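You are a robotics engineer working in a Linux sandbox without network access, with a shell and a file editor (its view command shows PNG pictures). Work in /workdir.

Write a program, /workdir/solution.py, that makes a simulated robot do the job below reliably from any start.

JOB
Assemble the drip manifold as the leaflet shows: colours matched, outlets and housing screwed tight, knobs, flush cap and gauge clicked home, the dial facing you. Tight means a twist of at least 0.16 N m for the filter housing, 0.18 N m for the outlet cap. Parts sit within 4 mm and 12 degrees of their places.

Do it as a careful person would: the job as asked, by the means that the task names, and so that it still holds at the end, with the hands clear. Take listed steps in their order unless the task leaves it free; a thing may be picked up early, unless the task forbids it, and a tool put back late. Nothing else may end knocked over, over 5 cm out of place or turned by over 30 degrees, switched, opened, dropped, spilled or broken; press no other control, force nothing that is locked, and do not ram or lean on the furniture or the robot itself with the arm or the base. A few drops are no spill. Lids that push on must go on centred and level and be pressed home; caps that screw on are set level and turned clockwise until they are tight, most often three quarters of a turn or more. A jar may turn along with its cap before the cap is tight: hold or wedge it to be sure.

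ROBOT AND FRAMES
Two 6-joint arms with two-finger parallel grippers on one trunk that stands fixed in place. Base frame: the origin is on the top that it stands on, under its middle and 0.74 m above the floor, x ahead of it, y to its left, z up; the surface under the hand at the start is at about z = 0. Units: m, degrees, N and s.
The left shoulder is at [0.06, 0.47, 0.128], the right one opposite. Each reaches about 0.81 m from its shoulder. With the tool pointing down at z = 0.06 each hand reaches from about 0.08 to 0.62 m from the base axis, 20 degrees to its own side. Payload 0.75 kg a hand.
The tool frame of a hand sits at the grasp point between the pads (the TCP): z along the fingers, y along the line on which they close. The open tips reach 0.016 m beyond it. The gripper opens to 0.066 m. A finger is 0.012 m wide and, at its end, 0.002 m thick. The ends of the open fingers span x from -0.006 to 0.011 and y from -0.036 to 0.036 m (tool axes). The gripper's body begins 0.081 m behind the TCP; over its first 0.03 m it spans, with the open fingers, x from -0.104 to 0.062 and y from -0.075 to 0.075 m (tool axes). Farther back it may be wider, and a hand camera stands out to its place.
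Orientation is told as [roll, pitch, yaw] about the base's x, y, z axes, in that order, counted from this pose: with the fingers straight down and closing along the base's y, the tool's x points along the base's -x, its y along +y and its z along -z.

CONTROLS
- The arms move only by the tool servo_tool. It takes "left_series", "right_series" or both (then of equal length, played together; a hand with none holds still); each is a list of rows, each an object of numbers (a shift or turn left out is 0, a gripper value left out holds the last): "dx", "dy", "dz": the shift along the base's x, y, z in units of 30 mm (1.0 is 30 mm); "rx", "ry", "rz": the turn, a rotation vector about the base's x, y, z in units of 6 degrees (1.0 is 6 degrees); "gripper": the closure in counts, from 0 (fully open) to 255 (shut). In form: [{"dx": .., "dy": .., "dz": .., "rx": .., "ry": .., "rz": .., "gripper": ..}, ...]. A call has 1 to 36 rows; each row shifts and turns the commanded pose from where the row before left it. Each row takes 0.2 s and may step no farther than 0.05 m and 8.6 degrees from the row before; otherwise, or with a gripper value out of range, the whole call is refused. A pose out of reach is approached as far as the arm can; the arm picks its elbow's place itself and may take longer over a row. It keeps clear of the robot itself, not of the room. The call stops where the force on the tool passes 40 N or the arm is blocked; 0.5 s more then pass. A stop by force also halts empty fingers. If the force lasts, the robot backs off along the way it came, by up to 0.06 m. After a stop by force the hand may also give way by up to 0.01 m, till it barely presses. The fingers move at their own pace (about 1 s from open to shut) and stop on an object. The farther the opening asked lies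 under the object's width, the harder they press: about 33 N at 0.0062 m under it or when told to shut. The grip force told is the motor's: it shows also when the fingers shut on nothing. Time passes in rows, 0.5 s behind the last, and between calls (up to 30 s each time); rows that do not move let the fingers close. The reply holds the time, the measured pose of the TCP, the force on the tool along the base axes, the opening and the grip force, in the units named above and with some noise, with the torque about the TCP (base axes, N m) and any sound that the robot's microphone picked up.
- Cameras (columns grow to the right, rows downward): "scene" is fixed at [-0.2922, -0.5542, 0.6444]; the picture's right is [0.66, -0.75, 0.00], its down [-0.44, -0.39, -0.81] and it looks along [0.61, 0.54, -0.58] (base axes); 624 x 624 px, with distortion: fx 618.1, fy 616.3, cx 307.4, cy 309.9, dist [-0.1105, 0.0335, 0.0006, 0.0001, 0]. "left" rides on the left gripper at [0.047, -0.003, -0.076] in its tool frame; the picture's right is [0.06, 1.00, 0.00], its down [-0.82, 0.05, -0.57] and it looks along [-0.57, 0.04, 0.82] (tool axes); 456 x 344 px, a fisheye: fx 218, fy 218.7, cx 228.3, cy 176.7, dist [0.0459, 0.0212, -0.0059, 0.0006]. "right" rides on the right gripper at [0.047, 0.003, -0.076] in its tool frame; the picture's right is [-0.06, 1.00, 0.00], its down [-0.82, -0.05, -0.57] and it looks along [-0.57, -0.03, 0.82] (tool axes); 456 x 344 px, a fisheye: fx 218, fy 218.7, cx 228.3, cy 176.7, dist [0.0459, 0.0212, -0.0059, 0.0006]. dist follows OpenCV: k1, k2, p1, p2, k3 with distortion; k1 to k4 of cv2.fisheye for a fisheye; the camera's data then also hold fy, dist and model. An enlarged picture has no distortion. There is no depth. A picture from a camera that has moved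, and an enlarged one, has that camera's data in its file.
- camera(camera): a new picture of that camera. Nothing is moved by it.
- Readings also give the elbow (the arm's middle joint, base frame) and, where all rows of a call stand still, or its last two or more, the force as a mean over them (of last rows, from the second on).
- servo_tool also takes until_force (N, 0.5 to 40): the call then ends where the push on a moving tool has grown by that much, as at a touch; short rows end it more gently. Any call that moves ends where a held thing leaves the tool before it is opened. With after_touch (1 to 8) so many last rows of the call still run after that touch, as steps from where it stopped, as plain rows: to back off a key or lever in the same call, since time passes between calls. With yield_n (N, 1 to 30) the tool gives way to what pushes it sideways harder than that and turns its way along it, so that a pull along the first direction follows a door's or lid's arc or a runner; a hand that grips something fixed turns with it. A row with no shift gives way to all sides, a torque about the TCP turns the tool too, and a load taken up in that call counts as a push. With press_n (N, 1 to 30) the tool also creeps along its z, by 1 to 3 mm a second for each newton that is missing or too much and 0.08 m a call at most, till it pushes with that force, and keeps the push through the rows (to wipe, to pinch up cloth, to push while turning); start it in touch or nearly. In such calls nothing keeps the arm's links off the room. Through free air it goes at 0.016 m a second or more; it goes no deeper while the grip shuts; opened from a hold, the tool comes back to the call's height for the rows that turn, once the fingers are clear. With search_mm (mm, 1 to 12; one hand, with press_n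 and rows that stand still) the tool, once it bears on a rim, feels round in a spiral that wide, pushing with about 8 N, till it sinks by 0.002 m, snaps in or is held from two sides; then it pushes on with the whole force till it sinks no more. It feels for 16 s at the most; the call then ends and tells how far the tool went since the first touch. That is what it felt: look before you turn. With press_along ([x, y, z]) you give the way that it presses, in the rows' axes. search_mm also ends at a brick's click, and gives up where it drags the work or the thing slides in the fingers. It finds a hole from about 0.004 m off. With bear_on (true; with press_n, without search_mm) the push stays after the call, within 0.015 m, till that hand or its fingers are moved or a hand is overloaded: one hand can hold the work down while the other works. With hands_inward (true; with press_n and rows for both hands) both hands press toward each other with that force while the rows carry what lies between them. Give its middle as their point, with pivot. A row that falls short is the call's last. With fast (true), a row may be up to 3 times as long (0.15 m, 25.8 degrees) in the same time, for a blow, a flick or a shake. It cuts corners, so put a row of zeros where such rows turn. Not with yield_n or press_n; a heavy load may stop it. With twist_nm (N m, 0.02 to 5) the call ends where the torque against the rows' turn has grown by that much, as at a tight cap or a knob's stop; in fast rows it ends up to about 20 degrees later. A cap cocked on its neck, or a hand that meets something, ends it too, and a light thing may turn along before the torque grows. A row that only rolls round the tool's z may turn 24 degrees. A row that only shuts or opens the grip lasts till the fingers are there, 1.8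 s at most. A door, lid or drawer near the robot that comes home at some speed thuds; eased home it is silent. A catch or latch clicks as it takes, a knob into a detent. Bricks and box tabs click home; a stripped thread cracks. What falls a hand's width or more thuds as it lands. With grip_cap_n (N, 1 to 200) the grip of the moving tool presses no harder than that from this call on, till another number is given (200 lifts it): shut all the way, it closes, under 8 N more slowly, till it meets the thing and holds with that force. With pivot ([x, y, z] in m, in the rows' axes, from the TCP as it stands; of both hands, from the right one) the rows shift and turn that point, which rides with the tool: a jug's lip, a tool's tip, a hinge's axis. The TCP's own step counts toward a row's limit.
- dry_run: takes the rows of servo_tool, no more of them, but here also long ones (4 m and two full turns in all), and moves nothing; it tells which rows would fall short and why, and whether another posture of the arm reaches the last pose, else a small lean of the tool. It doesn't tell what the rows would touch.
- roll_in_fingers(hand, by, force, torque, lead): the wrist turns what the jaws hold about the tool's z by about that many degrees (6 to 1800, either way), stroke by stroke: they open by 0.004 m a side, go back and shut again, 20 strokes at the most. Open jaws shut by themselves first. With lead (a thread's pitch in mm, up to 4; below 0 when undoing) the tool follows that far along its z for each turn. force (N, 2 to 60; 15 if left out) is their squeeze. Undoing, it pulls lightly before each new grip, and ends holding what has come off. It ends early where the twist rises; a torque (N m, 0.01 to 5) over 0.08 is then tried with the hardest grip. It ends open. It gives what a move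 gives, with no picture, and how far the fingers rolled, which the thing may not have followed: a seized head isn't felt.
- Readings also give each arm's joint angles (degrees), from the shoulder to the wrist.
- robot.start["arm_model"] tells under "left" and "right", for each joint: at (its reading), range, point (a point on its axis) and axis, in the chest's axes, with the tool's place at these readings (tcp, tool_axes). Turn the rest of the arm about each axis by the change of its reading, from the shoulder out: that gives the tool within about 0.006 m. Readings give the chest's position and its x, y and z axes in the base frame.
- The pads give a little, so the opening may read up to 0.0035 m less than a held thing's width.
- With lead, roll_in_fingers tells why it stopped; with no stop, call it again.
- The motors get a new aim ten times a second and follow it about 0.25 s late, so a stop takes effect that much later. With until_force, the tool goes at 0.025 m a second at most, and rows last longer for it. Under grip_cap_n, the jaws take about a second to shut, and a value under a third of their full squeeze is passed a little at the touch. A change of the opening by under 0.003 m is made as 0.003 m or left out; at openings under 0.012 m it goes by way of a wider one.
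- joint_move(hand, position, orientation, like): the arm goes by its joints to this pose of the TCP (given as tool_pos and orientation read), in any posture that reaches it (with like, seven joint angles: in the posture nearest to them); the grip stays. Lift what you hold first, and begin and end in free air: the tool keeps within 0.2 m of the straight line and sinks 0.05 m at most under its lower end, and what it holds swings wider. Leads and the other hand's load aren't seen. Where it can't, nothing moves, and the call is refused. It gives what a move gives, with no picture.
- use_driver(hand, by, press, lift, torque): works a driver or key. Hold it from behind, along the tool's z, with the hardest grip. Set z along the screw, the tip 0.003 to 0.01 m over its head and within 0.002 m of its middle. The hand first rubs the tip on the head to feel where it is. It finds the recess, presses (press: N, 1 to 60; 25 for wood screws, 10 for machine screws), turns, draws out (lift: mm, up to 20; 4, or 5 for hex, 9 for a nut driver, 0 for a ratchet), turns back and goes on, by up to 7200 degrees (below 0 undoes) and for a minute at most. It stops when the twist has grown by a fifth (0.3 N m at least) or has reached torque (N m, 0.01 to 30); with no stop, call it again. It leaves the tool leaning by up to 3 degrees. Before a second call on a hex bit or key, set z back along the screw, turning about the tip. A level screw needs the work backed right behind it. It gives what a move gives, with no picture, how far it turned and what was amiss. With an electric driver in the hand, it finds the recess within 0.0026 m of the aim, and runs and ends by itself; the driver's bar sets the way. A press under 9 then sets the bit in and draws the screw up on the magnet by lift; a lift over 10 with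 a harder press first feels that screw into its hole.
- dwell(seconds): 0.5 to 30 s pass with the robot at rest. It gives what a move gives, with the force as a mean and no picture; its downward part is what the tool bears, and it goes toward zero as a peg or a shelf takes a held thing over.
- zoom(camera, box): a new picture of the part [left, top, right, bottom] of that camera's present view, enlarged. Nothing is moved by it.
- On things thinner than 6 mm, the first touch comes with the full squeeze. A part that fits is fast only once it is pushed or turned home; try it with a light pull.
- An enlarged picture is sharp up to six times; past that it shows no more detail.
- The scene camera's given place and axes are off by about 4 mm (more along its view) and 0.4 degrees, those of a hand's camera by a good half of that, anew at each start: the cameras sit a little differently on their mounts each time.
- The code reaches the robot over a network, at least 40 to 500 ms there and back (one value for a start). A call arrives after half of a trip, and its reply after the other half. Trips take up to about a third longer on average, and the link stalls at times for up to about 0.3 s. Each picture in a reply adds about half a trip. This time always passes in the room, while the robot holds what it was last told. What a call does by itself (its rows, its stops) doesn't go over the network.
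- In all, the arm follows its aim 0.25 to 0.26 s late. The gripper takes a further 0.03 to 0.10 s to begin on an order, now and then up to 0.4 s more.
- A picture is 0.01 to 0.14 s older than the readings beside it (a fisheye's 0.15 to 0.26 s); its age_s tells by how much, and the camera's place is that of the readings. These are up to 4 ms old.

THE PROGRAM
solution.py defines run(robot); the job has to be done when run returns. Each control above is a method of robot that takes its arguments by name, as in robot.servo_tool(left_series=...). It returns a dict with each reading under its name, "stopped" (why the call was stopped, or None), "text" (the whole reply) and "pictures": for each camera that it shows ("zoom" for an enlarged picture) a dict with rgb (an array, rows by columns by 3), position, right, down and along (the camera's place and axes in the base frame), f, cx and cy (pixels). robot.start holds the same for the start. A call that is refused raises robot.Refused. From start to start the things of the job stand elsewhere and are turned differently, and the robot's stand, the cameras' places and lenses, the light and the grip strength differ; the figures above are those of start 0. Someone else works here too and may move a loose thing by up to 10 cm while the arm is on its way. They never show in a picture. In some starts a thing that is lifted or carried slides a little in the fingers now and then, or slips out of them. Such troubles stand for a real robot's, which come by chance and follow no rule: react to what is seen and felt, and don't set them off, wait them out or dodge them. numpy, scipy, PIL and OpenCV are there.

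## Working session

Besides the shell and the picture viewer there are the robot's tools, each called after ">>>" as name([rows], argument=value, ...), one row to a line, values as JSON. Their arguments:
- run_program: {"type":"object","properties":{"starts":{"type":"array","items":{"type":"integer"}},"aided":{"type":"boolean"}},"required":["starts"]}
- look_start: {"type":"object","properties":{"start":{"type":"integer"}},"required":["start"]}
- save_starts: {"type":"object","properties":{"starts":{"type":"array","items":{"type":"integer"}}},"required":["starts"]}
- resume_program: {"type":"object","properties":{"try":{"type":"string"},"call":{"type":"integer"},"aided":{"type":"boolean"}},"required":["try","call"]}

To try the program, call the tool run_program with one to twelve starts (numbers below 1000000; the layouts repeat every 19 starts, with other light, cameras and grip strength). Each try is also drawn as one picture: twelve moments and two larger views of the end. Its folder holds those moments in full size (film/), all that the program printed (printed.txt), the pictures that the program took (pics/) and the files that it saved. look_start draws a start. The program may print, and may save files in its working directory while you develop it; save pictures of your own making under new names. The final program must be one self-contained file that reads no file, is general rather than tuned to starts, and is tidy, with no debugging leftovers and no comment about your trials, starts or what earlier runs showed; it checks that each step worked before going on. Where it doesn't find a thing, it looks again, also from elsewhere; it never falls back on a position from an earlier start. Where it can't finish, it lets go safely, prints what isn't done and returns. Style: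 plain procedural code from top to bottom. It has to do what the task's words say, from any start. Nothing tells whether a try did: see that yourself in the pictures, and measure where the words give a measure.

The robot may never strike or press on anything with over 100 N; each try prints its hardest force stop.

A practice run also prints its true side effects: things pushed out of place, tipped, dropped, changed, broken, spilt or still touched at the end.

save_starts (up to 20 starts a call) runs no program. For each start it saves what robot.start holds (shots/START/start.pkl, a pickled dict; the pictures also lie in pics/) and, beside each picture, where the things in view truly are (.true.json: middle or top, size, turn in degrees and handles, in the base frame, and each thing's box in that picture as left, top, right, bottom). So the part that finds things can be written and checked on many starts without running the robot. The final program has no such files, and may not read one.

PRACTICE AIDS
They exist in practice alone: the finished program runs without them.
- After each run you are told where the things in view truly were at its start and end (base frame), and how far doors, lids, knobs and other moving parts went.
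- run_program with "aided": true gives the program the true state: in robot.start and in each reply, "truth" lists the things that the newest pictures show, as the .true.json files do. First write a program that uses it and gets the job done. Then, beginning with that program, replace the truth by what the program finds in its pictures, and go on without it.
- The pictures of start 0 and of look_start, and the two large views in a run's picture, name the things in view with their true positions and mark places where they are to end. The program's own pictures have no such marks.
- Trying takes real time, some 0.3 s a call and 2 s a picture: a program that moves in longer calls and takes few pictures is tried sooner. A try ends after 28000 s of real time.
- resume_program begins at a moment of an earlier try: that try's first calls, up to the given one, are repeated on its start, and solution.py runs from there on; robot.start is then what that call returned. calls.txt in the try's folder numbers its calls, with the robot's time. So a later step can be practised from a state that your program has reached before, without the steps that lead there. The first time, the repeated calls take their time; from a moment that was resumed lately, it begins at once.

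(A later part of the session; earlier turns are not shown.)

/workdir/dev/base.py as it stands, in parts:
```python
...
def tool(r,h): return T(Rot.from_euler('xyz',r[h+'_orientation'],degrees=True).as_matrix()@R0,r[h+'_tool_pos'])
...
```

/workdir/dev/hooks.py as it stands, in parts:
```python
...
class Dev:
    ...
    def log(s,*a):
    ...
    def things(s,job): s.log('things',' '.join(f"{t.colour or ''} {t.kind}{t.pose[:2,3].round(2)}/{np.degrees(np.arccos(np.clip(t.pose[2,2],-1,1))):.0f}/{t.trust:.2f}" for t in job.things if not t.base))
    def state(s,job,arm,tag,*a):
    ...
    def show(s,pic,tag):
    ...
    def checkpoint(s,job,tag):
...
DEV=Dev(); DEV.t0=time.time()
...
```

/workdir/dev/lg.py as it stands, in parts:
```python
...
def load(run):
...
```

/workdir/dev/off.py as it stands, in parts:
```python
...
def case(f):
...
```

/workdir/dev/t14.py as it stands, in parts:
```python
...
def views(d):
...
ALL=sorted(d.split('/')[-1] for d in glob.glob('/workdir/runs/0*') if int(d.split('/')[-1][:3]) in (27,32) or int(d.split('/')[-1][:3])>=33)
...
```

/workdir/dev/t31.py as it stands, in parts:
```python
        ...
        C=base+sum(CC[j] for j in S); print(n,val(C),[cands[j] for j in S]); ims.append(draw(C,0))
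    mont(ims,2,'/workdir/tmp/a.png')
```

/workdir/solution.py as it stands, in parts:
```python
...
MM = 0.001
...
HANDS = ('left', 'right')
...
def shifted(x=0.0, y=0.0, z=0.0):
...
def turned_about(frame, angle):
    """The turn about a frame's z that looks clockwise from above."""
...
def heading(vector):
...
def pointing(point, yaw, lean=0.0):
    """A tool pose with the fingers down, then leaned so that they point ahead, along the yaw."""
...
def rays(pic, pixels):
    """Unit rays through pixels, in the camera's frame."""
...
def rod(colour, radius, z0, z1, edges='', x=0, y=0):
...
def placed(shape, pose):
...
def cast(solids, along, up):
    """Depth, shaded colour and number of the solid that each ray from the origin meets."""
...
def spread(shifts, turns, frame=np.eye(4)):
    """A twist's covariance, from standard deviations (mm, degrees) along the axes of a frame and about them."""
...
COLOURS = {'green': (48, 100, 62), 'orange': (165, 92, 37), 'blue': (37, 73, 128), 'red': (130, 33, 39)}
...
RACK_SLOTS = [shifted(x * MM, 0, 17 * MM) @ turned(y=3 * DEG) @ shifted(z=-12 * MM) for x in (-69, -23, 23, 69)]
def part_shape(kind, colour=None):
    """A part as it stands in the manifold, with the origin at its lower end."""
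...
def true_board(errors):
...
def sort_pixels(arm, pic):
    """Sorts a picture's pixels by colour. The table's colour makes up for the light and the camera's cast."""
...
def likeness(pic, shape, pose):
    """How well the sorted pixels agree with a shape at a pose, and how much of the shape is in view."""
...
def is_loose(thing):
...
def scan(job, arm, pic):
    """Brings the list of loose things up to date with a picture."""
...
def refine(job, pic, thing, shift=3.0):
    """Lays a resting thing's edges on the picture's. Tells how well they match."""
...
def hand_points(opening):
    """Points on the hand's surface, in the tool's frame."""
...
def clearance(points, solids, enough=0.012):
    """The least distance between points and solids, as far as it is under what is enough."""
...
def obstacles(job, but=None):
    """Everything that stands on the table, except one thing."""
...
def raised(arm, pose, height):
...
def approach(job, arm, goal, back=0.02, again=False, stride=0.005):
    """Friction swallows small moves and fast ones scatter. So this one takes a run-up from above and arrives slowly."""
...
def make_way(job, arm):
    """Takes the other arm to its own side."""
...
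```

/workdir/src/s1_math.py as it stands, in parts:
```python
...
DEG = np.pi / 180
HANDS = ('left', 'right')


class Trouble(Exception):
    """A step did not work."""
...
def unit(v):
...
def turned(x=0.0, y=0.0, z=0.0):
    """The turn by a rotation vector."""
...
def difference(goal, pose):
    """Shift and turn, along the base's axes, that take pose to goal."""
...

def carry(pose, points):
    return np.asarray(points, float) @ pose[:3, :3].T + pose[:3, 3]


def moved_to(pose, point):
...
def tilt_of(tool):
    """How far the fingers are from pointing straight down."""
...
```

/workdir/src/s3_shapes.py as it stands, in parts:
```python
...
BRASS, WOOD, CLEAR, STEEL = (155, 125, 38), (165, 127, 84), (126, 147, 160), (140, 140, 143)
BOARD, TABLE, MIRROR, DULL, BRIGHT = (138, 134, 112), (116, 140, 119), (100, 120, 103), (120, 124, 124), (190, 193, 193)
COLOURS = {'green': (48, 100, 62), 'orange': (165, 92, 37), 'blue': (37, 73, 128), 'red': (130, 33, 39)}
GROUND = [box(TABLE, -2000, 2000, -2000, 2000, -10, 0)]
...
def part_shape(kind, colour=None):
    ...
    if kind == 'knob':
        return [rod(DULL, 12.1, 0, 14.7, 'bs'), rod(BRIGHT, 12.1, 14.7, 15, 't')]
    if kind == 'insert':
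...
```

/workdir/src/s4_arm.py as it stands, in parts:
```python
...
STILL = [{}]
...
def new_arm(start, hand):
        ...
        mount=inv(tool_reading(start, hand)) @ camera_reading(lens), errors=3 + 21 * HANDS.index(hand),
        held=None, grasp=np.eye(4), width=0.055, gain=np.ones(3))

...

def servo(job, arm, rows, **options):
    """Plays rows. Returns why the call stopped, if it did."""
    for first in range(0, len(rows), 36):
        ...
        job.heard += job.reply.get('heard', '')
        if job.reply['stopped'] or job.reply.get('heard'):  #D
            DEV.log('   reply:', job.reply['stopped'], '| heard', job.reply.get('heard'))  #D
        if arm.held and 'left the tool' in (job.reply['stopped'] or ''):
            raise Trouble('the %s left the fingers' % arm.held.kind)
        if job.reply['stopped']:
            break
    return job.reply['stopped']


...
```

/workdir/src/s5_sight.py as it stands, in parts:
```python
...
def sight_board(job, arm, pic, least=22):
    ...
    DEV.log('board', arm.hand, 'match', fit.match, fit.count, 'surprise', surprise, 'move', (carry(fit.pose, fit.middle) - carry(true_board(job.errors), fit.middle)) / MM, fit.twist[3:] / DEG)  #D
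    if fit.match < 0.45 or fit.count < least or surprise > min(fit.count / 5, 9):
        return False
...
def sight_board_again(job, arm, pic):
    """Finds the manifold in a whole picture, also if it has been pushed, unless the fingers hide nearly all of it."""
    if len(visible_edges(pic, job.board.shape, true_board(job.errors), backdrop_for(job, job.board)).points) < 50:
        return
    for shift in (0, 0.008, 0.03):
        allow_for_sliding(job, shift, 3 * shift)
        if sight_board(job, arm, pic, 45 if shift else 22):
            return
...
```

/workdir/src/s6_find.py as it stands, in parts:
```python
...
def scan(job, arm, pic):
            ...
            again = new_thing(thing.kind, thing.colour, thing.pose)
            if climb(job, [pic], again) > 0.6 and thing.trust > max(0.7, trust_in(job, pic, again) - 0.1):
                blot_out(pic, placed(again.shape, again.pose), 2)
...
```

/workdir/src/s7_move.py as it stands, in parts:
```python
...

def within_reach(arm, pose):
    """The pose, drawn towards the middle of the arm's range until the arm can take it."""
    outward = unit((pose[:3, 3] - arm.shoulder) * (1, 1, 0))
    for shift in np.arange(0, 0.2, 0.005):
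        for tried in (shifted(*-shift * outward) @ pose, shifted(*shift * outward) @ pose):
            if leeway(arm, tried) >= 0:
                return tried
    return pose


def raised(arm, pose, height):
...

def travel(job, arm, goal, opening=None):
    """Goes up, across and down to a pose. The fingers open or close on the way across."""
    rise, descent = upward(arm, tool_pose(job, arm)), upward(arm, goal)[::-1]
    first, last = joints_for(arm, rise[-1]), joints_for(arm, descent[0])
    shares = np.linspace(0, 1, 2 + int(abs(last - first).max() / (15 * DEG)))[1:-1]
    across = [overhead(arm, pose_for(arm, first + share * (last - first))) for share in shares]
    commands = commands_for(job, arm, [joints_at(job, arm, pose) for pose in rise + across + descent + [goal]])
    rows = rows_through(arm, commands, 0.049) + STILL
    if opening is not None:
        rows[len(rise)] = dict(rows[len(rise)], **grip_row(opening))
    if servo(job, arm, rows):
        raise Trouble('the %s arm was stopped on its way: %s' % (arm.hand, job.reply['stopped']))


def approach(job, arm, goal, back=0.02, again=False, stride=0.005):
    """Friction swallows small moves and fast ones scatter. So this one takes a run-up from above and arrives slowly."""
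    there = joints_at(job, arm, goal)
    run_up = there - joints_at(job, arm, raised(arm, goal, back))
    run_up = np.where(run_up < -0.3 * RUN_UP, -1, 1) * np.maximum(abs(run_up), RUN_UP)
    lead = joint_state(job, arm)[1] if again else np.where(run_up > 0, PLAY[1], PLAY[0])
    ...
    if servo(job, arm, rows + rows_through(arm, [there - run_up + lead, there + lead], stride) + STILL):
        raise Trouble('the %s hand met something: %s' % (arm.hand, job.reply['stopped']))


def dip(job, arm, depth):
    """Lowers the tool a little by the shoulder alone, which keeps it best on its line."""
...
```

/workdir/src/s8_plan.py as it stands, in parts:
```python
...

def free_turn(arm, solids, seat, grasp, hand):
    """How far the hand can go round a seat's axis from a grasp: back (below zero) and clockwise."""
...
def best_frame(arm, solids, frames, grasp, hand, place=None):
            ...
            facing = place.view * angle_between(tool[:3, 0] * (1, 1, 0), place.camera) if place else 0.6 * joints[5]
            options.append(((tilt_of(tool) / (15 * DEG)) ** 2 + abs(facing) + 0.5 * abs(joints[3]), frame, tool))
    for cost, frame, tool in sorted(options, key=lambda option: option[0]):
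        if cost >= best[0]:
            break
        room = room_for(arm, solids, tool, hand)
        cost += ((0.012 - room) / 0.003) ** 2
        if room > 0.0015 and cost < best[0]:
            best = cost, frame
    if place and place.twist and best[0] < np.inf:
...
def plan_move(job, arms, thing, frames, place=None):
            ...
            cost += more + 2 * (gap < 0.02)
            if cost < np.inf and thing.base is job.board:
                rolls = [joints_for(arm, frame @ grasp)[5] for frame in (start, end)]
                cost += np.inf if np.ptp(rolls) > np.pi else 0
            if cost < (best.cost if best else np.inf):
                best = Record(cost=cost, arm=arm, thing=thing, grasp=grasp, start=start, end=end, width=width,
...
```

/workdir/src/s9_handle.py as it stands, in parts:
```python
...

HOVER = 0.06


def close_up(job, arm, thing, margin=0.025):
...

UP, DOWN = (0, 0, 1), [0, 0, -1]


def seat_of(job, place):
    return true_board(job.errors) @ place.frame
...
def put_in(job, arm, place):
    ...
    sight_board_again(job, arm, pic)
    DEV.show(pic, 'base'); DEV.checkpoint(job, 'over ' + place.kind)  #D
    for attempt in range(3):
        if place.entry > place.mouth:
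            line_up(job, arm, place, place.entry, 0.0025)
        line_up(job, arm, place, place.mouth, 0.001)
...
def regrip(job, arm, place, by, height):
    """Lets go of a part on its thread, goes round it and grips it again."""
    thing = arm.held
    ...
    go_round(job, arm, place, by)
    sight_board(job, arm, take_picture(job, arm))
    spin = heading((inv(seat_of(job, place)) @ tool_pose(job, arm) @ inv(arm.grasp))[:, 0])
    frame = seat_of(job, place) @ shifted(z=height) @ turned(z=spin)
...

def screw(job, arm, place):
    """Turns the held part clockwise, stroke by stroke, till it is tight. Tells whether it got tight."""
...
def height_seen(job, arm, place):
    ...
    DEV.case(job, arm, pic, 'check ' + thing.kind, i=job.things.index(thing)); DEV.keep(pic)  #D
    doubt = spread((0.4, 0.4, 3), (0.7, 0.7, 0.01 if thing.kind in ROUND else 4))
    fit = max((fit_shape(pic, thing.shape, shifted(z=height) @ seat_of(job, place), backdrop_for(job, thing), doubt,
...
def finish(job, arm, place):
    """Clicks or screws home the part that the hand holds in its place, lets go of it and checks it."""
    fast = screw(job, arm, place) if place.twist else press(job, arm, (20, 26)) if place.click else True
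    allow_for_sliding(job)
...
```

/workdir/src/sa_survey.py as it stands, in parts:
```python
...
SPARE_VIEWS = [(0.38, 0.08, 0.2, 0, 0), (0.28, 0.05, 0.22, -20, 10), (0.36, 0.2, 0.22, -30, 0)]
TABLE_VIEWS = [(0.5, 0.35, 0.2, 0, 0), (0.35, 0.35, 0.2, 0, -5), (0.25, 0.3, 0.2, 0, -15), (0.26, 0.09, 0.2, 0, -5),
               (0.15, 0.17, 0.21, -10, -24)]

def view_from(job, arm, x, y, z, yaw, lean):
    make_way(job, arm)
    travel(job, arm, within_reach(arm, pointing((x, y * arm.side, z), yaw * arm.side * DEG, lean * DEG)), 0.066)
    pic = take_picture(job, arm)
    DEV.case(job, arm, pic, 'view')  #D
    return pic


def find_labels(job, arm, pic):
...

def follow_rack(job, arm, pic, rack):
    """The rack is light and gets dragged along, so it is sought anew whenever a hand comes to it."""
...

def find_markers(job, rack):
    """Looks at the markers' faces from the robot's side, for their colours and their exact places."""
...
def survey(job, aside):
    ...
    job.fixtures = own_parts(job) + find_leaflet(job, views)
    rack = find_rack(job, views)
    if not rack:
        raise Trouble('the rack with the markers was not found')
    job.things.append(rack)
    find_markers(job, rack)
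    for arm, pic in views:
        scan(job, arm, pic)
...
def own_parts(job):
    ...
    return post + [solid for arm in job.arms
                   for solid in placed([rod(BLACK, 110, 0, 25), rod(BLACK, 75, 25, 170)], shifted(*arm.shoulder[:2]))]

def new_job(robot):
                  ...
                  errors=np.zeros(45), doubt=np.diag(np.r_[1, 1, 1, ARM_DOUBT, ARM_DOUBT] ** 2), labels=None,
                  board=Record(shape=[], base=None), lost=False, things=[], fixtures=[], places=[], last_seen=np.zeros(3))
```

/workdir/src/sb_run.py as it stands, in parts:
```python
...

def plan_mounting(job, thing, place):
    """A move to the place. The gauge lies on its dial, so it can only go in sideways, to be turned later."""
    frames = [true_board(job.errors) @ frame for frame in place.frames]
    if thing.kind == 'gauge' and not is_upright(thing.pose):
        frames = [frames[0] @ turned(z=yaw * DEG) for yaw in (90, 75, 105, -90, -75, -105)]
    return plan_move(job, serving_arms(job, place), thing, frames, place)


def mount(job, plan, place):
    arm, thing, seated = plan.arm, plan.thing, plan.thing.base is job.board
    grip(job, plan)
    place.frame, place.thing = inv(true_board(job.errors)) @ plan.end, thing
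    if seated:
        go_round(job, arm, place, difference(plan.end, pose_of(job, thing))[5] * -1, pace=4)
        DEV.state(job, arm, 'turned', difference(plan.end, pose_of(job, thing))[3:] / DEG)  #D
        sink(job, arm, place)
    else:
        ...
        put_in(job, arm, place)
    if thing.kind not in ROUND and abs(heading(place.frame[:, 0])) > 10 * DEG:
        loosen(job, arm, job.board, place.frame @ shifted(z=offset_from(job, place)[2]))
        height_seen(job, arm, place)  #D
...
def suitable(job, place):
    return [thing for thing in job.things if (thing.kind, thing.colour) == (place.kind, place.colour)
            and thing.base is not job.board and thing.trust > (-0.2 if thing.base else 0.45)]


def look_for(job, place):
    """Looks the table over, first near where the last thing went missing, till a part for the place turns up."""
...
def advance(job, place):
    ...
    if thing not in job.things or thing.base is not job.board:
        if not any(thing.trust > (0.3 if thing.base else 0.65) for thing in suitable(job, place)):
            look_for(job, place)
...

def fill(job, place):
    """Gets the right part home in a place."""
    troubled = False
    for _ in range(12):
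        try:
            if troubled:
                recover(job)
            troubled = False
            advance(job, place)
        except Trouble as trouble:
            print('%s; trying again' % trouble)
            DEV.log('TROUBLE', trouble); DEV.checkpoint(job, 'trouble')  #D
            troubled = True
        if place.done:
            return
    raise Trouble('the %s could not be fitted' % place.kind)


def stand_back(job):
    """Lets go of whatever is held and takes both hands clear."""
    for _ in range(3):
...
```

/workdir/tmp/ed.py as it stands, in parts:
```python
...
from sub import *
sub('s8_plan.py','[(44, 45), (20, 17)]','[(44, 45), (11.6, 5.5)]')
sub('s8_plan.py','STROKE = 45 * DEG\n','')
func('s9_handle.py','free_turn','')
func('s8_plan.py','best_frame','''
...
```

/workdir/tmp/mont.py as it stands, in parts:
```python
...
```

```bash
cd /workdir && cp -r src tmp/src_033 && cat > tmp/ed1.py <<'E'
import sys; sys.path.insert(0,'/workdir/tmp')
from sub import *
sub('s3_shapes.py','''BOARD, TABLE, MIRROR, DULL, BRIGHT = (138, 134, 112), (116, 140, 119), (100, 120, 103), (120, 124, 124), (190, 193, 193)
''','''BOARD, TABLE, MIRROR = (138, 134, 112), (116, 140, 119), (100, 120, 103)
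''')
sub('s3_shapes.py','[rod(DULL, 12.1, 0, 14.7, \'bs\'), rod(BRIGHT, 12.1, 14.7, 15, \'t\')]',"[rod((120, 124, 124), 12.1, 0, 14.7, 'bs'), rod((190, 193, 193), 12.1, 14.7, 15, 't')]")
sub('s4_arm.py',"held=None, grasp=np.eye(4), width=0.055, gain=np.ones(3))","held=None, grasp=np.eye(4), width=0.055, gain=np.ones(3), failed=[])")
sub('s4_arm.py','''    """Plays rows. Returns why the call stopped, if it did."""''','''    """Plays rows, unless the arm is stopped or falls short. Returns why it was stopped, if it was."""''')
sub('s4_arm.py','''        if job.reply['stopped'] or job.reply.get('heard'):  #D
            DEV.log('   reply:', job.reply['stopped'], '| heard', job.reply.get('heard'))  #D''','''        if job.reply['stopped'] or job.reply.get('heard') or fell_short(job):  #D
            DEV.log('   reply:', job.reply['stopped'], '| heard', job.reply.get('heard'), [v for k, v in job.reply.items() if 'out of reach' in k])  #D''')
sub('s4_arm.py','''        if job.reply['stopped']:
            break
    return job.reply['stopped']
''','''        if job.reply['stopped'] or fell_short(job):
            break
    return job.reply['stopped']
''')
sub('s4_arm.py','''def servo(job''','''def fell_short(job):
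    return 'out of reach' in job.reply['text']


def servo(job''')
func('s7_move.py','within_reach','''
def within_reach(arm, pose):
    """The pose, drawn in, pushed out or leaned outwards until the arm can take it."""
    outward = unit((pose[:3, 3] - arm.shoulder) * (1, 1, 0))
    for step, (shift, lean) in product(range(40), ((-0.005, 0), (0.005, 0), (0, DEG))):
        tried = moved_to(turned(*np.cross(outward, UP) * lean * step) @ pose, pose[:3, 3] + outward * shift * step)
        if leeway(arm, tried) >= 0:
            return tried
    return pose
''')
sub('s9_handle.py','''UP, DOWN = (0, 0, 1), [0, 0, -1]


''','')
sub('s1_math.py',"HANDS = ('left', 'right')\n","HANDS = ('left', 'right')\nUP, DOWN = (0, 0, 1), [0, 0, -1]\n")
func('s7_move.py','travel','''
def travel(job, arm, goal, opening=None):
    """Goes up, across and down to a pose. The fingers open or close on the way across."""
    job.aim = arm, goal
    for _ in range(3):
        rise, descent = upward(arm, tool_pose(job, arm)), upward(arm, goal)[::-1]
        first, last = joints_for(arm, rise[-1]), joints_for(arm, descent[0])
        shares = np.linspace(0, 1, 2 + int(abs(last - first).max() / (15 * DEG)))[1:-1]
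        across = [overhead(arm, pose_for(arm, first + share * (last - first))) for share in shares]
        commands = commands_for(job, arm, [joints_at(job, arm, pose) for pose in rise + across + descent + [goal]])
        rows = rows_through(arm, commands, 0.049) + STILL
        if opening is not None:
            rows[len(rise)] = dict(rows[len(rise)], **grip_row(opening))
        if servo(job, arm, rows):
            raise Trouble('the %s arm was stopped on its way: %s' % (arm.hand, job.reply['stopped']))
        if not fell_short(job) or is_near(tool_pose(job, arm), goal, 0.025, 10 * DEG):
            return
    raise Trouble('the %s arm cannot get there' % arm.hand)
''')
sub('s1_math.py','''def carry(pose''','''def is_near(pose, other, distance, angle):
    way = difference(pose, other)
    return norm(way[:3]) < distance and norm(way[3:]) < angle


def carry(pose''')
sub('s7_move.py','''        raise Trouble('the %s hand met something: %s' % (arm.hand, job.reply['stopped']))
''','''        raise Trouble('the %s hand met something: %s' % (arm.hand, job.reply['stopped']))
    if fell_short(job) and not is_near(tool_pose(job, arm), goal, 0.008, 5 * DEG):
        raise Trouble('the %s hand cannot get there' % arm.hand)
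''')
sub('sa_survey.py',"rod(BLACK, 75, 25, 170)]","rod(BLACK, 100, 25, 175)]")
sub('s8_plan.py','''            options.append(((tilt_of(tool) / (15 * DEG)) ** 2 + abs(facing) + 0.5 * abs(joints[3]), frame, tool))
''','''            failures = sum(is_near(moved_to(failed, failed[:3, 3] * (1, 1, 0) + tool[:3, 3] * UP), tool, 0.03, 25 * DEG)
                           for failed in arm.failed)
            cost = (tilt_of(tool) / (15 * DEG)) ** 2 + abs(facing) + 0.5 * abs(joints[3]) + 2 * failures ** 2
            options.append((cost, frame, tool))
''')
E
python tmp/ed1.py && python build.py dev solution.py exp/common.py && cd dev && cat > t34.py <<'E'
from off import *
# screen-as-knob: what do scan and the close-up say
for d in sys.argv[1:]:
  for f in sorted(glob.glob(f'/workdir/runs/{d}/cases/*hover_knob.pkl'))[:9]:
    job,arm,pic,kw=case(f); n=int(f.split('/')[-1][:4])
    g=glob.glob(f'/workdir/runs/{d}/cases/{n+1:04d}_look_knob.pkl')
    if not g: continue
    j2,a2,p2,k2=case(g[0]); t=j2.things[k2['i']]
    m=refine(j2,p2,t); sort_pixels(a2,p2); l=likeness(p2,t.shape,t.pose)
    th=job.things[k2['i']]; old=th.trust; th.trust=.3; scan(job,arm,pic)
    print(d,n,th.pose[:2,3],'trust %.2f'%old,'match %.2f like %.2f %.2f'%(m,*l),'->',[(x.kind,round(x.trust,2)) for x in job.things if is_loose(x) and norm(x.pose[:2,3]-th.pose[:2,3])<.04])
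E
python t34.py 033_start25 033_start31 033_start24
```

```text
033_start25 47 [0.4  0.42] trust 0.76 match 0.33 like 0.69 1.00 -> [('screen', np.float64(1.13))]
033_start25 86 [-0.05 -0.  ] trust 1.00 match 0.40 like 0.00 0.00 -> []
033_start25 101 [-0.05  0.  ] trust 1.00 match 0.35 like 0.00 0.00 -> []
033_start25 116 [-0.05  0.  ] trust 1.00 match 0.37 like 0.00 0.00 -> []
033_start25 133 [-0.05 -0.  ] trust 1.00 match 0.42 like 0.00 0.00 -> []
033_start25 150 [-0.05 -0.  ] trust 1.00 match 0.40 like 0.00 0.00 -> []
033_start25 167 [-0.05 -0.  ] trust 1.00 match 0.39 like 0.00 0.00 -> []
033_start25 186 [-0.05  0.  ] trust 1.00 match 0.31 like 0.00 0.00 -> []
033_start25 205 [-0.05  0.  ] trust 1.00 match 0.39 like 0.00 0.00 -> []
033_start31 46 [ 0.14 -0.19] trust 0.96 match 0.43 like 0.94 1.00 -> [('knob', np.float64(1.05))]
033_start31 69 [ 0.22 -0.16] trust 1.02 match 0.48 like 0.94 1.00 -> [('knob', np.float64(1.04))]
033_start31 91 [ 0.43 -0.46] trust 0.92 match 0.42 like 0.92 1.00 -> [('knob', np.float64(1.04)), ('marker', np.float64(0.7))]
033_start31 99 [ 0.59 -0.35] trust 0.92 match 0.48 like 0.90 1.00 -> [('knob', np.float64(1.02))]
033_start31 106 [ 0.43 -0.46] trust 1.04 match 0.54 like 0.93 1.00 -> [('knob', np.float64(1.04)), ('marker', np.float64(0.7))]
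033_start31 114 [ 0.59 -0.35] trust 0.95 match 0.46 like 0.89 1.00 -> [('knob', np.float64(1.02))]
033_start31 119 [ 0.43 -0.46] trust 1.03 match 0.57 like 0.93 1.00 -> [('knob', np.float64(1.05)), ('marker', np.float64(0.7))]
033_start31 124 [ 0.59 -0.35] trust 0.93 match 0.45 like 0.90 1.00 -> [('knob', np.float64(1.01))]
033_start31 129 [ 0.43 -0.46] trust 1.01 match 0.54 like 0.93 1.00 -> [('knob', np.float64(1.02)), ('marker', np.float64(0.7))]
033_start24 44 [0.27 0.16] trust 1.03 match 0.47 like 0.87 1.00 -> [('knob', np.float64(1.03))]
033_start24 68 [0.23 0.06] trust 0.97 match 0.51 like 0.94 1.00 -> [('knob', np.float64(1.03))]
033_start24 73 [ 0.23 -0.01] trust 1.04 match 0.44 like 0.92 1.00 -> [('knob', np.float64(1.04))]
033_start24 96 [ 0.29 -0.07] trust 1.04 match 0.48 like 0.94 1.00 -> [('knob', np.float64(1.04))]
033_start24 101 [ 0.29 -0.07] trust 1.03 match 0.51 like 0.95 1.00 -> [('knob', np.float64(1.03))]
033_start24 106 [ 0.29 -0.07] trust 1.06 match 0.56 like 0.95 1.00 -> [('knob', np.float64(1.03))]
033_start24 111 [ 0.29 -0.07] trust 1.04 match 0.53 like 0.95 1.00 -> [('knob', np.float64(1.04))]
033_start24 116 [ 0.29 -0.07] trust 1.06 match 0.44 like 0.94 1.00 -> [('knob', np.float64(1.05))]
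033_start24 121 [ 0.29 -0.07] trust 1.04 match 0.50 like 0.93 1.00 -> [('knob', np.float64(1.05))]
```

```bash
cd /workdir && sed -n '/^#8[0-9] TAKE/,/^#96/p' runs/033_start31/dev.txt | cut -c1-220 | head -20; grep -E "^#(3|4)[0-9] (rack|markers)" runs/033_start31/dev.txt; ls runs/033_start31/ov | head -30 | tr '\n' ' '; python tmp/mont.py tmp/m.png 3 456 runs/033_start31/ov/0091* runs/033_start31/ov/0092* runs/033_start31/ov/*markers.jpg
```

```text
#89 TAKE None knob right [ 0.43 -0.46 -0.  ] cost 2.77 tilts 0.00 0.00 room 7.15 t 152.60
#91 gone marker [ 0.49 -0.5   0.  ]
#92 look 0.50 miss [  3.11   1.04 -60.78] [-0.31 -0.31 -0.23]
#94 look 0.63 miss [ -8.63   1.47 -17.84] [-0.42  2.57  0.12]
#95    reply: stopped in row 6 (right hand): the force on the tool passed its limit at 43 N (the readings are from after the stop); the commanded pose is now the measured one | heard None
#95 TROUBLE the right hand met something: stopped in row 6 (right hand): the force on the tool passed its limit at 43 N (the readings are from after the stop); the commanded pose is now the measured one
#95 CHECKPOINT trouble t 312 cpu 19
#97 TAKE None knob right [ 0.59 -0.35 -0.  ] cost 2.65 tilts 0.00 0.00 room 7.15 t 165.40
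#100 look 0.20
#100 TROUBLE the knob cannot be taken as planned
#100 CHECKPOINT trouble t 325 cpu 20
#104 board right match 0.70 145 surprise 1.16 move [-0.08  1.01  0.86] [0.16 0.04 0.04]
#104 things  rack[ 0.29 -0.36]/0/1.79  stand[0.28 0.2 ]/0/1.04  cap[ 0.3  -0.03]/0/0.99  housing[0.24 0.01]/96/0.99  cap[ 0.31 -0.11]/0/0.98  gauge[0.25 0.36]/90/1.06 red insert[ 0.32 -0.24]/0/1.00  flush cap[0.33 0.1 ]/
#104 TAKE None knob right [ 0.43 -0.46 -0.  ] cost 2.77 tilts 0.03 0.00 room 7.15 t 174.50
#107 look 0.56 miss [  2.69   3.27 -61.91] [-0.46 -0.13  0.03]
#109 look 0.64 miss [ -6.27   1.22 -17.05] [-0.12  2.14 -0.53]
#110    reply: stopped in row 7 (right hand): the force on the tool passed its limit at 44 N (the readings are from after the stop); the commanded pose is now the measured one | heard None
#110 TROUBLE the right hand met something: stopped in row 7 (right hand): the force on the tool passed its limit at 44 N (the readings are from after the stop); the commanded pose is now the measured one
#110 CHECKPOINT trouble t 349 cpu 23
#112 TAKE None knob right [ 0.59 -0.35 -0.  ] cost 2.65 tilts 0.00 0.00 room 7.15 t 186.90
#41 markers [0.   0.06 0.76 0.88] [0. 1. 2. 0.]
#44 markers [0.46 0.62 0.69 0.65] [1. 2. 0. 3.]
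#44 rack [ 292.63 -364.74   -2.96] -9.16
0044_markers.jpg 0046_hover_knob.jpg 0047_look_knob.jpg 0049_look_knob.jpg 0051_look_knob.jpg 0054_hand_knob.jpg 0056_base.jpg 0058_hand_knob.jpg 0066_check_knob.jpg 0069_hover_knob.jpg 0070_look_knob.jpg 0072_look_knob.jpg 0075_hand_knob.jpg 0077_base.jpg 0079_hand_knob.jpg 0088_check_knob.jpg 0091_hover_knob.jpg 0092_look_knob.jpg 0094_look_knob.jpg 0099_hover_knob.jpg 0100_look_knob.jpg 0106_hover_knob.jpg 0107_look_knob.jpg 0109_look_knob.jpg 0114_hover_knob.jpg 0115_look_knob.jpg 0119_hover_knob.jpg 0120_look_knob.jpg 0124_hover_knob.jpg 0125_look_knob.jpg 
```

View /workdir/tmp/m.png

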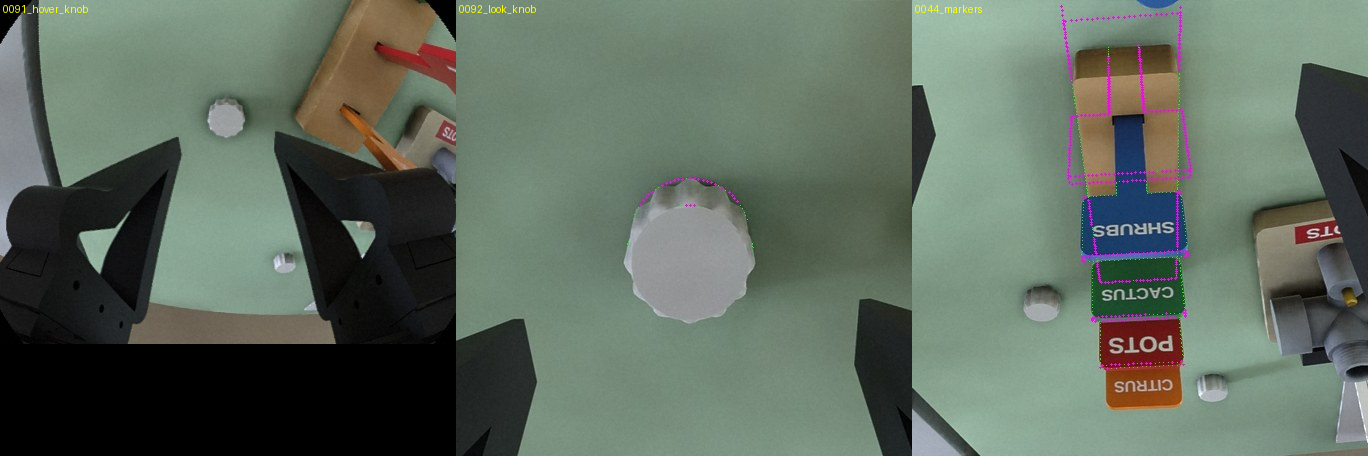

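```bash
cd /workdir && cat > tmp/ed2.py <<'E'
import sys; sys.path.insert(0,'/workdir/tmp')
from sub import *
# ---- survey
sub('sa_survey.py','''TABLE_VIEWS = [(0.5, 0.35, 0.2, 0, 0), (0.35, 0.35, 0.2, 0, -5), (0.25, 0.3, 0.2, 0, -15), (0.26, 0.09, 0.2, 0, -5),
               (0.15, 0.17, 0.21, -10, -24)]''','''TABLE_VIEWS = [(0.44, 0.38, 0.2, 0, -10), (0.38, 0.5, 0.2, -30, -25), (0.32, 0.5, 0.2, -30, -15),
               (0.32, 0.44, 0.2, 0, -25), (0.26, 0.36, 0.2, -30, -25), (0.2, 0.28, 0.2, 30, -25),
               (0.15, 0.28, 0.2, 0, -15), (0.2, 0.2, 0.2, 30, -25), (0.15, 0.06, 0.2, 0, -25)]''')
func('sa_survey.py','follow_rack','')
func('sa_survey.py','find_markers','''
def markers_in(job, arm, pic, rack):
    """The markers that a picture shows in the rack's slots."""
    pixels = np.argwhere(~pic['hidden'][::2, ::2])[:, ::-1] * 2
    flags = [placed(part_shape('marker', 'red'), inv(pic['pose']) @ rack.pose @ slot)[1] for slot in RACK_SLOTS]
    which, hues = cast(flags, rays(pic, pixels), np.zeros(3))[2], vivid(arm, pic)[pixels[:, 1], pixels[:, 0]]
    hues &= (sort_pixels(arm, pic)[pixels[:, 1], pixels[:, 0]] != SORTS.index('wood'))[:, None]
    shares = np.array([hues[which == slot].sum(0) / max((which == slot).sum(), 100) for slot in range(len(flags))])
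    DEV.log('markers', shares.max(0), shares.argmax(0))  #D
    return [new_thing('marker', colour, RACK_SLOTS[share.argmax()], rack)
            for colour, share in zip(COLOURS, shares.T) if share.max() > 0.3]


def find_markers(job, views):
    """Finds the rack, then looks at the markers' faces for their colours and exact places. Tells if all are there."""
    job.things = [thing for thing in job.things if thing.kind != 'rack' and thing.base in (None, job.board)]
    others, rack = list(job.things), find_rack(job, views)
    if not rack:
        return False
    job.rack_spot, arm = rack.pose[:3, 3], min(job.arms, key=lambda arm: norm(arm.shoulder - rack.pose[:3, 3]))
    for back, height in ((0.06, 0.2), (0.1, 0.19), (0.02, 0.22)):
        make_way(job, arm)
        travel(job, arm, within_reach(arm, rack.pose @ pointing((-back, 0, height), 0, 10 * DEG)), 0.066)
        pic = take_picture(job, arm, carry(rack.pose, (0, 0, 0.06)), 0.11)
        job.things = others + [rack] + markers_in(job, arm, pic, rack)
        match = refine(job, pic, rack, 5)
        DEV.log('rack', rack.pose[:3, 3] / MM, heading(rack.pose[:, 0]) / DEG, 'match', match)  #D
        DEV.show(pic, 'markers'); DEV.case(job, arm, pic, 'markers')  #D
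        if match > 0.3 and {thing.colour for thing in job.things if thing.kind == 'marker'} == set(COLOURS):
            return True
    return False
''')
sub('sa_survey.py','''    rack = find_rack(job, views)
    if not rack:
        raise Trouble('the rack with the markers was not found')
    job.things.append(rack)
    find_markers(job, rack)
''','''    if not find_markers(job, views):
        raise Trouble('the rack with the markers was not found')
''')
sub('sa_survey.py',"places=[], last_seen=np.zeros(3))","places=[], aim=None,\n                  failures=0, last_seen=np.zeros(3), rack_spot=np.zeros(3))")
sub('s6_find.py',"climb(job, [pic], again) > 0.6 and","climb(job, [pic], again) > 0.75 and")
# ---- sight
sub('s5_sight.py',"fit.match < 0.45 or","fit.match < 0.43 or")
sub('s5_sight.py',"45 if shift else 22","100 if shift else 22")
# ---- grip
func('s9_handle.py','grip','''
def look_closely(job, arm, thing, first):
    """Measures where a thing is, and makes sure that it is what it was taken for: less strictly after failures."""
    pic = close_up(job, arm, thing, 0.05 if thing.base else 0.025)
    DEV.case(job, arm, pic, 'look ' + thing.kind, i=job.things.index(thing))  #D
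    if thing.base is job.board:
        return sight_board(job, arm, pic) or sight_board_again(job, arm, take_picture(job, arm))
    match, lenience = refine(job, pic, thing.base or thing, 3 if first else 2), 0.93 ** job.failures
    sort_pixels(arm, pic)
    value, seen = likeness(pic, thing.shape, pose_of(job, thing))
    DEV.show(pic, 'look ' + thing.kind); DEV.log('look', match, 'likeness', value, seen)  #D
    if first and match < 0.25 * lenience or seen > 0.3 and value < (0.4 if thing.base else 0.72) * lenience:
        raise Trouble('what was taken for the %s does not look like it' % thing.kind)


def grip(job, plan):
    """Grips a thing as planned. Should that fail, the thing is left in doubt, to be looked for again."""
    arm, thing, seated = plan.arm, plan.thing, plan.thing.base is job.board
    thing.pose = thing.pose @ inv(pose_of(job, thing)) @ plan.start
    arm.grasp, arm.width = plan.grasp, plan.width
    DEV.log('TAKE', thing.colour, thing.kind, arm.hand, plan.start[:3, 3], 'cost', plan.cost, 'tilts', tilt_of(plan.start @ plan.grasp) / DEG, plan.tilt / DEG, 'room', plan.room / MM, 't', job.reply['clock'])  #D

    def grasp():
        return above_table(pose_of(job, thing) @ plan.grasp)

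    make_way(job, arm)
    travel(job, arm, raised(arm, grasp(), HOVER), plan.opening)
    pic = take_picture(job, arm)
    if seated:
        sight_board_again(job, arm, pic)
    elif thing.base:
        refine(job, pic, thing.base, 8)
    else:
        thing.trust = DOUBTFUL
        scan(job, arm, pic)
    DEV.case(job, arm, pic, 'hover ' + thing.kind); DEV.show(pic, 'hover ' + thing.kind)  #D
    if thing not in job.things or not is_near(pose_of(job, thing), plan.start, 0.025, 25 * DEG):
        raise Trouble('the %s is not where it was' % thing.kind)
    thing.trust = thing.trust if seated else DOUBTFUL
    for attempt in range(5):
        look_closely(job, arm, thing, attempt == 0)
        miss = difference(grasp(), tool_pose(job, arm))
        DEV.log('miss', miss[:3] / MM, miss[3:] / DEG)  #D
        if norm(miss[:2]) < 0.002 + 0.0005 * attempt and abs(miss[2]) < 0.0025 + 0.0002 * attempt:
            break
        if attempt == 4 or attempt == 0 and room_for(arm, obstacles(job, thing), grasp(), hand_points(plan.opening)) < 0:
            raise Trouble('the hand cannot get at the %s' % thing.kind)
        approach(job, arm, shifted(z=0 if attempt else 0.001) @ grasp(), 0.02 if attempt else 0.03, attempt > 0)
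    thing.trust -= 0.3
    shut_on(job, arm, thing, pose_of(job, thing))
    thing.trust = 1.0
''')
sub('s9_handle.py',"HOVER = 0.06\n","HOVER = 0.06\nDOUBTFUL = 0.3\n")
sub('s9_handle.py','''    pic = take_picture(job, arm)
    sight_board_again(job, arm, pic)
    DEV.show(pic, 'base'); DEV.checkpoint(job, 'over ' + place.kind)  #D
    for attempt in range(3):
''','''    DEV.checkpoint(job, 'over ' + place.kind)  #D
    for attempt in range(3):
        sight_board_again(job, arm, take_picture(job, arm))
''')
sub('s5_sight.py','''    """Finds the manifold in a whole picture, also if it has been pushed, unless the fingers hide nearly all of it."""
''','''    """Finds the manifold in a whole picture, also if it has been pushed, unless the fingers hide nearly all of it."""
    DEV.case(job, arm, pic, 'board')  #D
''')
sub('s5_sight.py','''        if sight_board(job, arm, pic, 100 if shift else 22):
            return
''','''        if sight_board(job, arm, pic, 100 if shift else 22):
            DEV.show(pic, 'board')  #D
            return
    DEV.show(pic, 'board lost')  #D
''')
sub('s9_handle.py',"    sight_board(job, arm, take_picture(job, arm))\n    spin","    sight_board_again(job, arm, take_picture(job, arm))\n    spin")
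sub('s9_handle.py','"""Lets go of a part on its thread, goes round it and grips it again."""','"""Lets go of a part in its place, goes round it and grips it again."""')
sub('s9_handle.py',"doubt = spread((0.4, 0.4, 3), (0.7, 0.7, 0.01 if thing.kind in ROUND else 4))","doubt = spread((0.4, 0.4, 3), (0.7, 0.7, 0.01) if thing.kind in ROUND else (0.7, 3, 4))")
sub('s9_handle.py',"press(job, arm, (20, 26)) if","press(job, arm, (20, 26, 30)) if")
sub('s9_handle.py','''def screw(job''','''def turn_in_place(job, arm, place):
    """Turns a part that sits loosely in its place till it faces the right way, and grips it afresh."""
    for _ in range(3):
        angle = difference(pose_of(job, place.thing), seat_of(job, place))[5]
        DEV.state(job, arm, 'to turn', angle / DEG)  #D
        if abs(angle) < 4 * DEG:
            return
        go_round(job, arm, place, angle, pace=4)
        allow_for_sliding(job)
        regrip(job, arm, place, 0, offset_from(job, place)[2])
    raise Trouble('the %s would not turn' % place.kind)


def screw(job''')
# ---- planning
sub('s8_plan.py','''            if cost < np.inf and thing.base is job.board:
                rolls = [joints_for(arm, frame @ grasp)[5] for frame in (start, end)]
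                cost += np.inf if np.ptp(rolls) > np.pi else 0
''','''            if cost < np.inf and thing.base is job.board:
                cost += cost_of_room(room_in_turning(arm, solids, start, end, grasp, leaving))
''')
sub('s8_plan.py','''        room = room_for(arm, solids, tool, hand)
        cost += ((0.012 - room) / 0.003) ** 2
        if room > 0.0015 and cost < best[0]:
''','''        cost += cost_of_room(room_for(arm, solids, tool, hand))
        if cost < best[0]:
''')
sub('s8_plan.py','''def free_turn(''','''def room_in_turning(arm, solids, start, end, grasp, hand):
    """The least room that the hand has while it turns a thing on the spot."""
    tools = [turned_about(start, angle) @ start @ grasp for angle in np.linspace(0, difference(start, end)[5], 8)]
    if min(leeway(arm, tool) for tool in tools) < 0 or np.ptp([joints_for(arm, tool)[5] for tool in tools]) > np.pi:
        return 0.0
    return min(clearance(carry(tool, hand), solids) for tool in tools)


def cost_of_room(room):
    return ((0.012 - room) / 0.003) ** 2 if room > 0.0015 else np.inf


def free_turn(''')
# ---- job
func('sb_run.py','plan_mounting','''
def plan_mounting(job, thing, place):
    """A move to the place. The gauge lies on its dial, so it can only go in sideways, to be turned there in steps."""
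    arms, frames = serving_arms(job, place), [true_board(job.errors) @ frame for frame in place.frames]
    if thing.kind == 'gauge' and thing.base is job.board:
        yaw = heading(thing.pose[:, 0])
        plans = [(plan_move(job, arms, thing, [frames[0] @ turned(z=yaw * rest)], place), rest) for rest in (0, 0.3, 0.6)]
        return min(plans, key=lambda pair: pair[0].cost + 40 * pair[1] if pair[0] else np.inf)[0]
    if thing.kind == 'gauge' and not is_upright(thing.pose):
        frames = [frames[0] @ turned(z=yaw * DEG) for yaw in (90, 75, 105, -90, -75, -105)]
    return plan_move(job, arms, thing, frames, place)
''')
sub('sb_run.py','''        go_round(job, arm, place, difference(plan.end, pose_of(job, thing))[5] * -1, pace=4)
        DEV.state(job, arm, 'turned', difference(plan.end, pose_of(job, thing))[3:] / DEG)  #D
''','''        turn_in_place(job, arm, place)
''')
sub('sb_run.py',"> 10 * DEG:\n        loosen","> 4 * DEG:\n        loosen")
sub('sb_run.py',"thing.trust > (-0.2 if thing.base else 0.45)]","thing.trust > 0.45]")
sub('sb_run.py',"thing.trust > (0.3 if thing.base else 0.65) for","thing.trust > 0.65 for")
func('sb_run.py','look_for','''
def views_near(job, spot):
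    """All viewpoints, a little aside after each failure, in the order of how well they show a spot."""
    def distance(option):
        arm, (x, y, *_) = option
        return norm(spot[:2] - (x - 0.1, y * arm.side))

    aside = np.r_[np.sin(2.4 * job.failures), np.cos(2.4 * job.failures), 0, 0, 0] * 0.025
    return sorted(product(job.arms, TABLE_VIEWS + BOARD_VIEWS + SPARE_VIEWS + aside[None]), key=distance)


def look_for(job, place):
    """Looks the table over, first near where the last thing went missing, till a part for the place turns up."""
    if place.kind == 'marker':
        find_markers(job, [(arm, view_from(job, arm, *view)) for arm, view in views_near(job, job.rack_spot)[:6]])
    for thing in filter(is_loose, job.things):      # the part may have been mistaken for another
        thing.trust = min(thing.trust, 2 if thing.kind == 'rack' else 0.7)
    for arm, view in views_near(job, job.last_seen):
        if any(thing.trust > 0.7 for thing in suitable(job, place)):
            return
        pic = view_from(job, arm, *view)
        sight_board(job, arm, pic)
        scan(job, arm, pic)
        DEV.things(job)  #D
''')
func('sb_run.py','fill','''
def fill(job, place):
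    """Gets the right part home in a place. A pose at which a step has failed is avoided from then on."""
    troubled, job.failures = False, 0
    for _ in range(16):
        try:
            if troubled:
                recover(job)
            troubled, job.aim = False, None
            advance(job, place)
        except Trouble as trouble:
            print('%s; trying again' % trouble)
            troubled, job.failures = True, job.failures + 1
            if job.aim:
                job.aim[0].failed.append(job.aim[1])
            DEV.log('TROUBLE', trouble); DEV.checkpoint(job, 'trouble')  #D
        if place.done:
            return
    raise Trouble('the %s could not be fitted' % place.kind)
''')
sub('/workdir/exp/common.py',"    return job\ndef dev_go","    for a in job.arms: vars(a).setdefault('failed',[])\n    for k,v in dict(aim=None,failures=0,rack_spot=next((t.pose[:3,3] for t in job.things if t.kind=='rack'),np.zeros(3))).items(): vars(job).setdefault(k,v)\n    return job\ndef dev_go")
E
python tmp/ed2.py && python build.py dev solution.py exp/common.py && cd dev && cat > t35.py <<'E'
from t14 import *
import solution
A=ALL[int(sys.argv[1])::2]
for d in A:
    s=int(d.split('start')[1]); job,V=views(d); job.fixtures=own_parts(job)+find_leaflet(job,V); rack=find_rack(job,V)
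    fs=sorted(glob.glob(f'/workdir/runs/{d}/cases/*markers.pkl'))
    if not fs: continue
    j,arm,pic,kw=pickle.load(open(fs[0],'rb')); arm=job.arms[HANDS.index(arm.hand)]; job.reply=j['reply']; place_picture(job,arm,pic)
    out=[]; p0=rack.pose
    for off in (0,.046,-.046):
        L=[]; DEV.log=lambda *a: L.append(a); rack.pose=p0@shifted(off); job.things=[rack]+markers_in(job,arm,pic,rack); m=refine(job,pic,rack,5)
        out.append('%s %s m %.2f mv %.0f'%(L[0][1].round(2),L[0][2],m,norm(rack.pose[:3,3]-(p0@shifted(off))[:3,3])/MM))
    print(d,' | '.join(out),flush=True)
E
(python t35.py 0 > ../tmp/a.txt & python t35.py 1 > ../tmp/b.txt; wait); cat ../tmp/a.txt ../tmp/b.txt
```

```text
032_start0 [0.82 0.72 0.73 0.68] [1 3 0 2] m 0.83 mv 3 | [0.82 0.72 0.   0.68] [0 2 0 1] m 0.80 mv 4 | [0.82 0.   0.73 0.68] [2 3 1 3] m 0.85 mv 3
032_start2 [0.68 0.62 0.53 0.58] [1 3 0 2] m 0.80 mv 7 | [0.68 0.62 0.   0.58] [0 2 0 1] m 0.76 mv 8 | [0.68 0.01 0.53 0.58] [2 2 1 3] m 0.85 mv 8
033_start22 [0.86 0.7  0.82 0.73] [1 3 0 2] m 0.78 mv 5 | [0.83 0.7  0.06 0.73] [0 2 0 1] m 0.50 mv 3 | [0.86 0.01 0.82 0.73] [2 3 1 3] m 0.83 mv 5
033_start25 [0.79 0.59 0.77 0.59] [1 3 0 2] m 0.80 mv 5 | [0.79 0.59 0.08 0.59] [0 2 0 1] m 0.60 mv 6 | [0.79 0.01 0.77 0.59] [2 0 1 3] m 0.82 mv 5
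033_start27 [0.8  0.63 0.79 0.6 ] [1 3 0 2] m 0.78 mv 6 | [0.8  0.63 0.1  0.6 ] [0 2 0 1] m 0.49 mv 5 | [0.8  0.01 0.79 0.6 ] [2 3 1 3] m 0.81 mv 5
033_start29 [0.85 0.76 0.75 0.76] [1 3 0 2] m 0.83 mv 1 | [0.85 0.76 0.   0.76] [0 2 0 1] m 0.79 mv 1 | [0.85 0.   0.75 0.76] [2 3 1 3] m 0.84 mv 2
033_start31 [0.85 0.67 0.8  0.68] [1 3 0 2] m 0.74 mv 4 | [0.83 0.67 0.06 0.68] [0 2 0 1] m 0.52 mv 3 | [0.85 0.   0.8  0.68] [2 0 1 3] m 0.73 mv 3
032_start1 [0.89 0.76 0.83 0.75] [1 3 0 2] m 0.78 mv 1 | [0.89 0.76 0.   0.75] [0 2 0 1] m 0.78 mv 2 | [0.89 0.   0.83 0.75] [2 0 1 3] m 0.82 mv 1
032_start4 [0.87 0.75 0.82 0.74] [1 3 0 2] m 0.82 mv 2 | [0.87 0.75 0.   0.74] [0 2 0 1] m 0.78 mv 3 | [0.87 0.   0.82 0.74] [2 2 1 3] m 0.84 mv 2
033_start24 [0.86 0.7  0.81 0.73] [1 3 0 2] m 0.75 mv 1 | [0.86 0.7  0.   0.73] [0 2 0 1] m 0.73 mv 3 | [0.86 0.   0.81 0.73] [2 0 1 3] m 0.78 mv 2
033_start26 [0.77 0.59 0.73 0.6 ] [1 3 0 2] m 0.74 mv 6 | [0.77 0.59 0.08 0.6 ] [0 2 0 1] m 0.50 mv 6 | [0.77 0.01 0.73 0.6 ] [2 0 1 3] m 0.69 mv 7
033_start28 [0.85 0.67 0.82 0.67] [1 3 0 2] m 0.79 mv 4 | [0.83 0.67 0.07 0.67] [0 2 0 1] m 0.56 mv 3 | [0.85 0.01 0.82 0.67] [2 0 1 3] m 0.82 mv 3
033_start30 [0.87 0.7  0.77 0.69] [1 3 0 2] m 0.80 mv 2 | [0.87 0.7  0.   0.69] [0 2 0 1] m 0.78 mv 4 | [0.87 0.   0.77 0.69] [2 3 1 3] m 0.85 mv 2
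033_start32 [0.88 0.76 0.77 0.74] [1 3 0 2] m 0.84 mv 1 | [0.88 0.76 0.   0.74] [0 2 0 1] m 0.81 mv 2 | [0.88 0.   0.77 0.74] [2 2 1 3] m 0.87 mv 2
```

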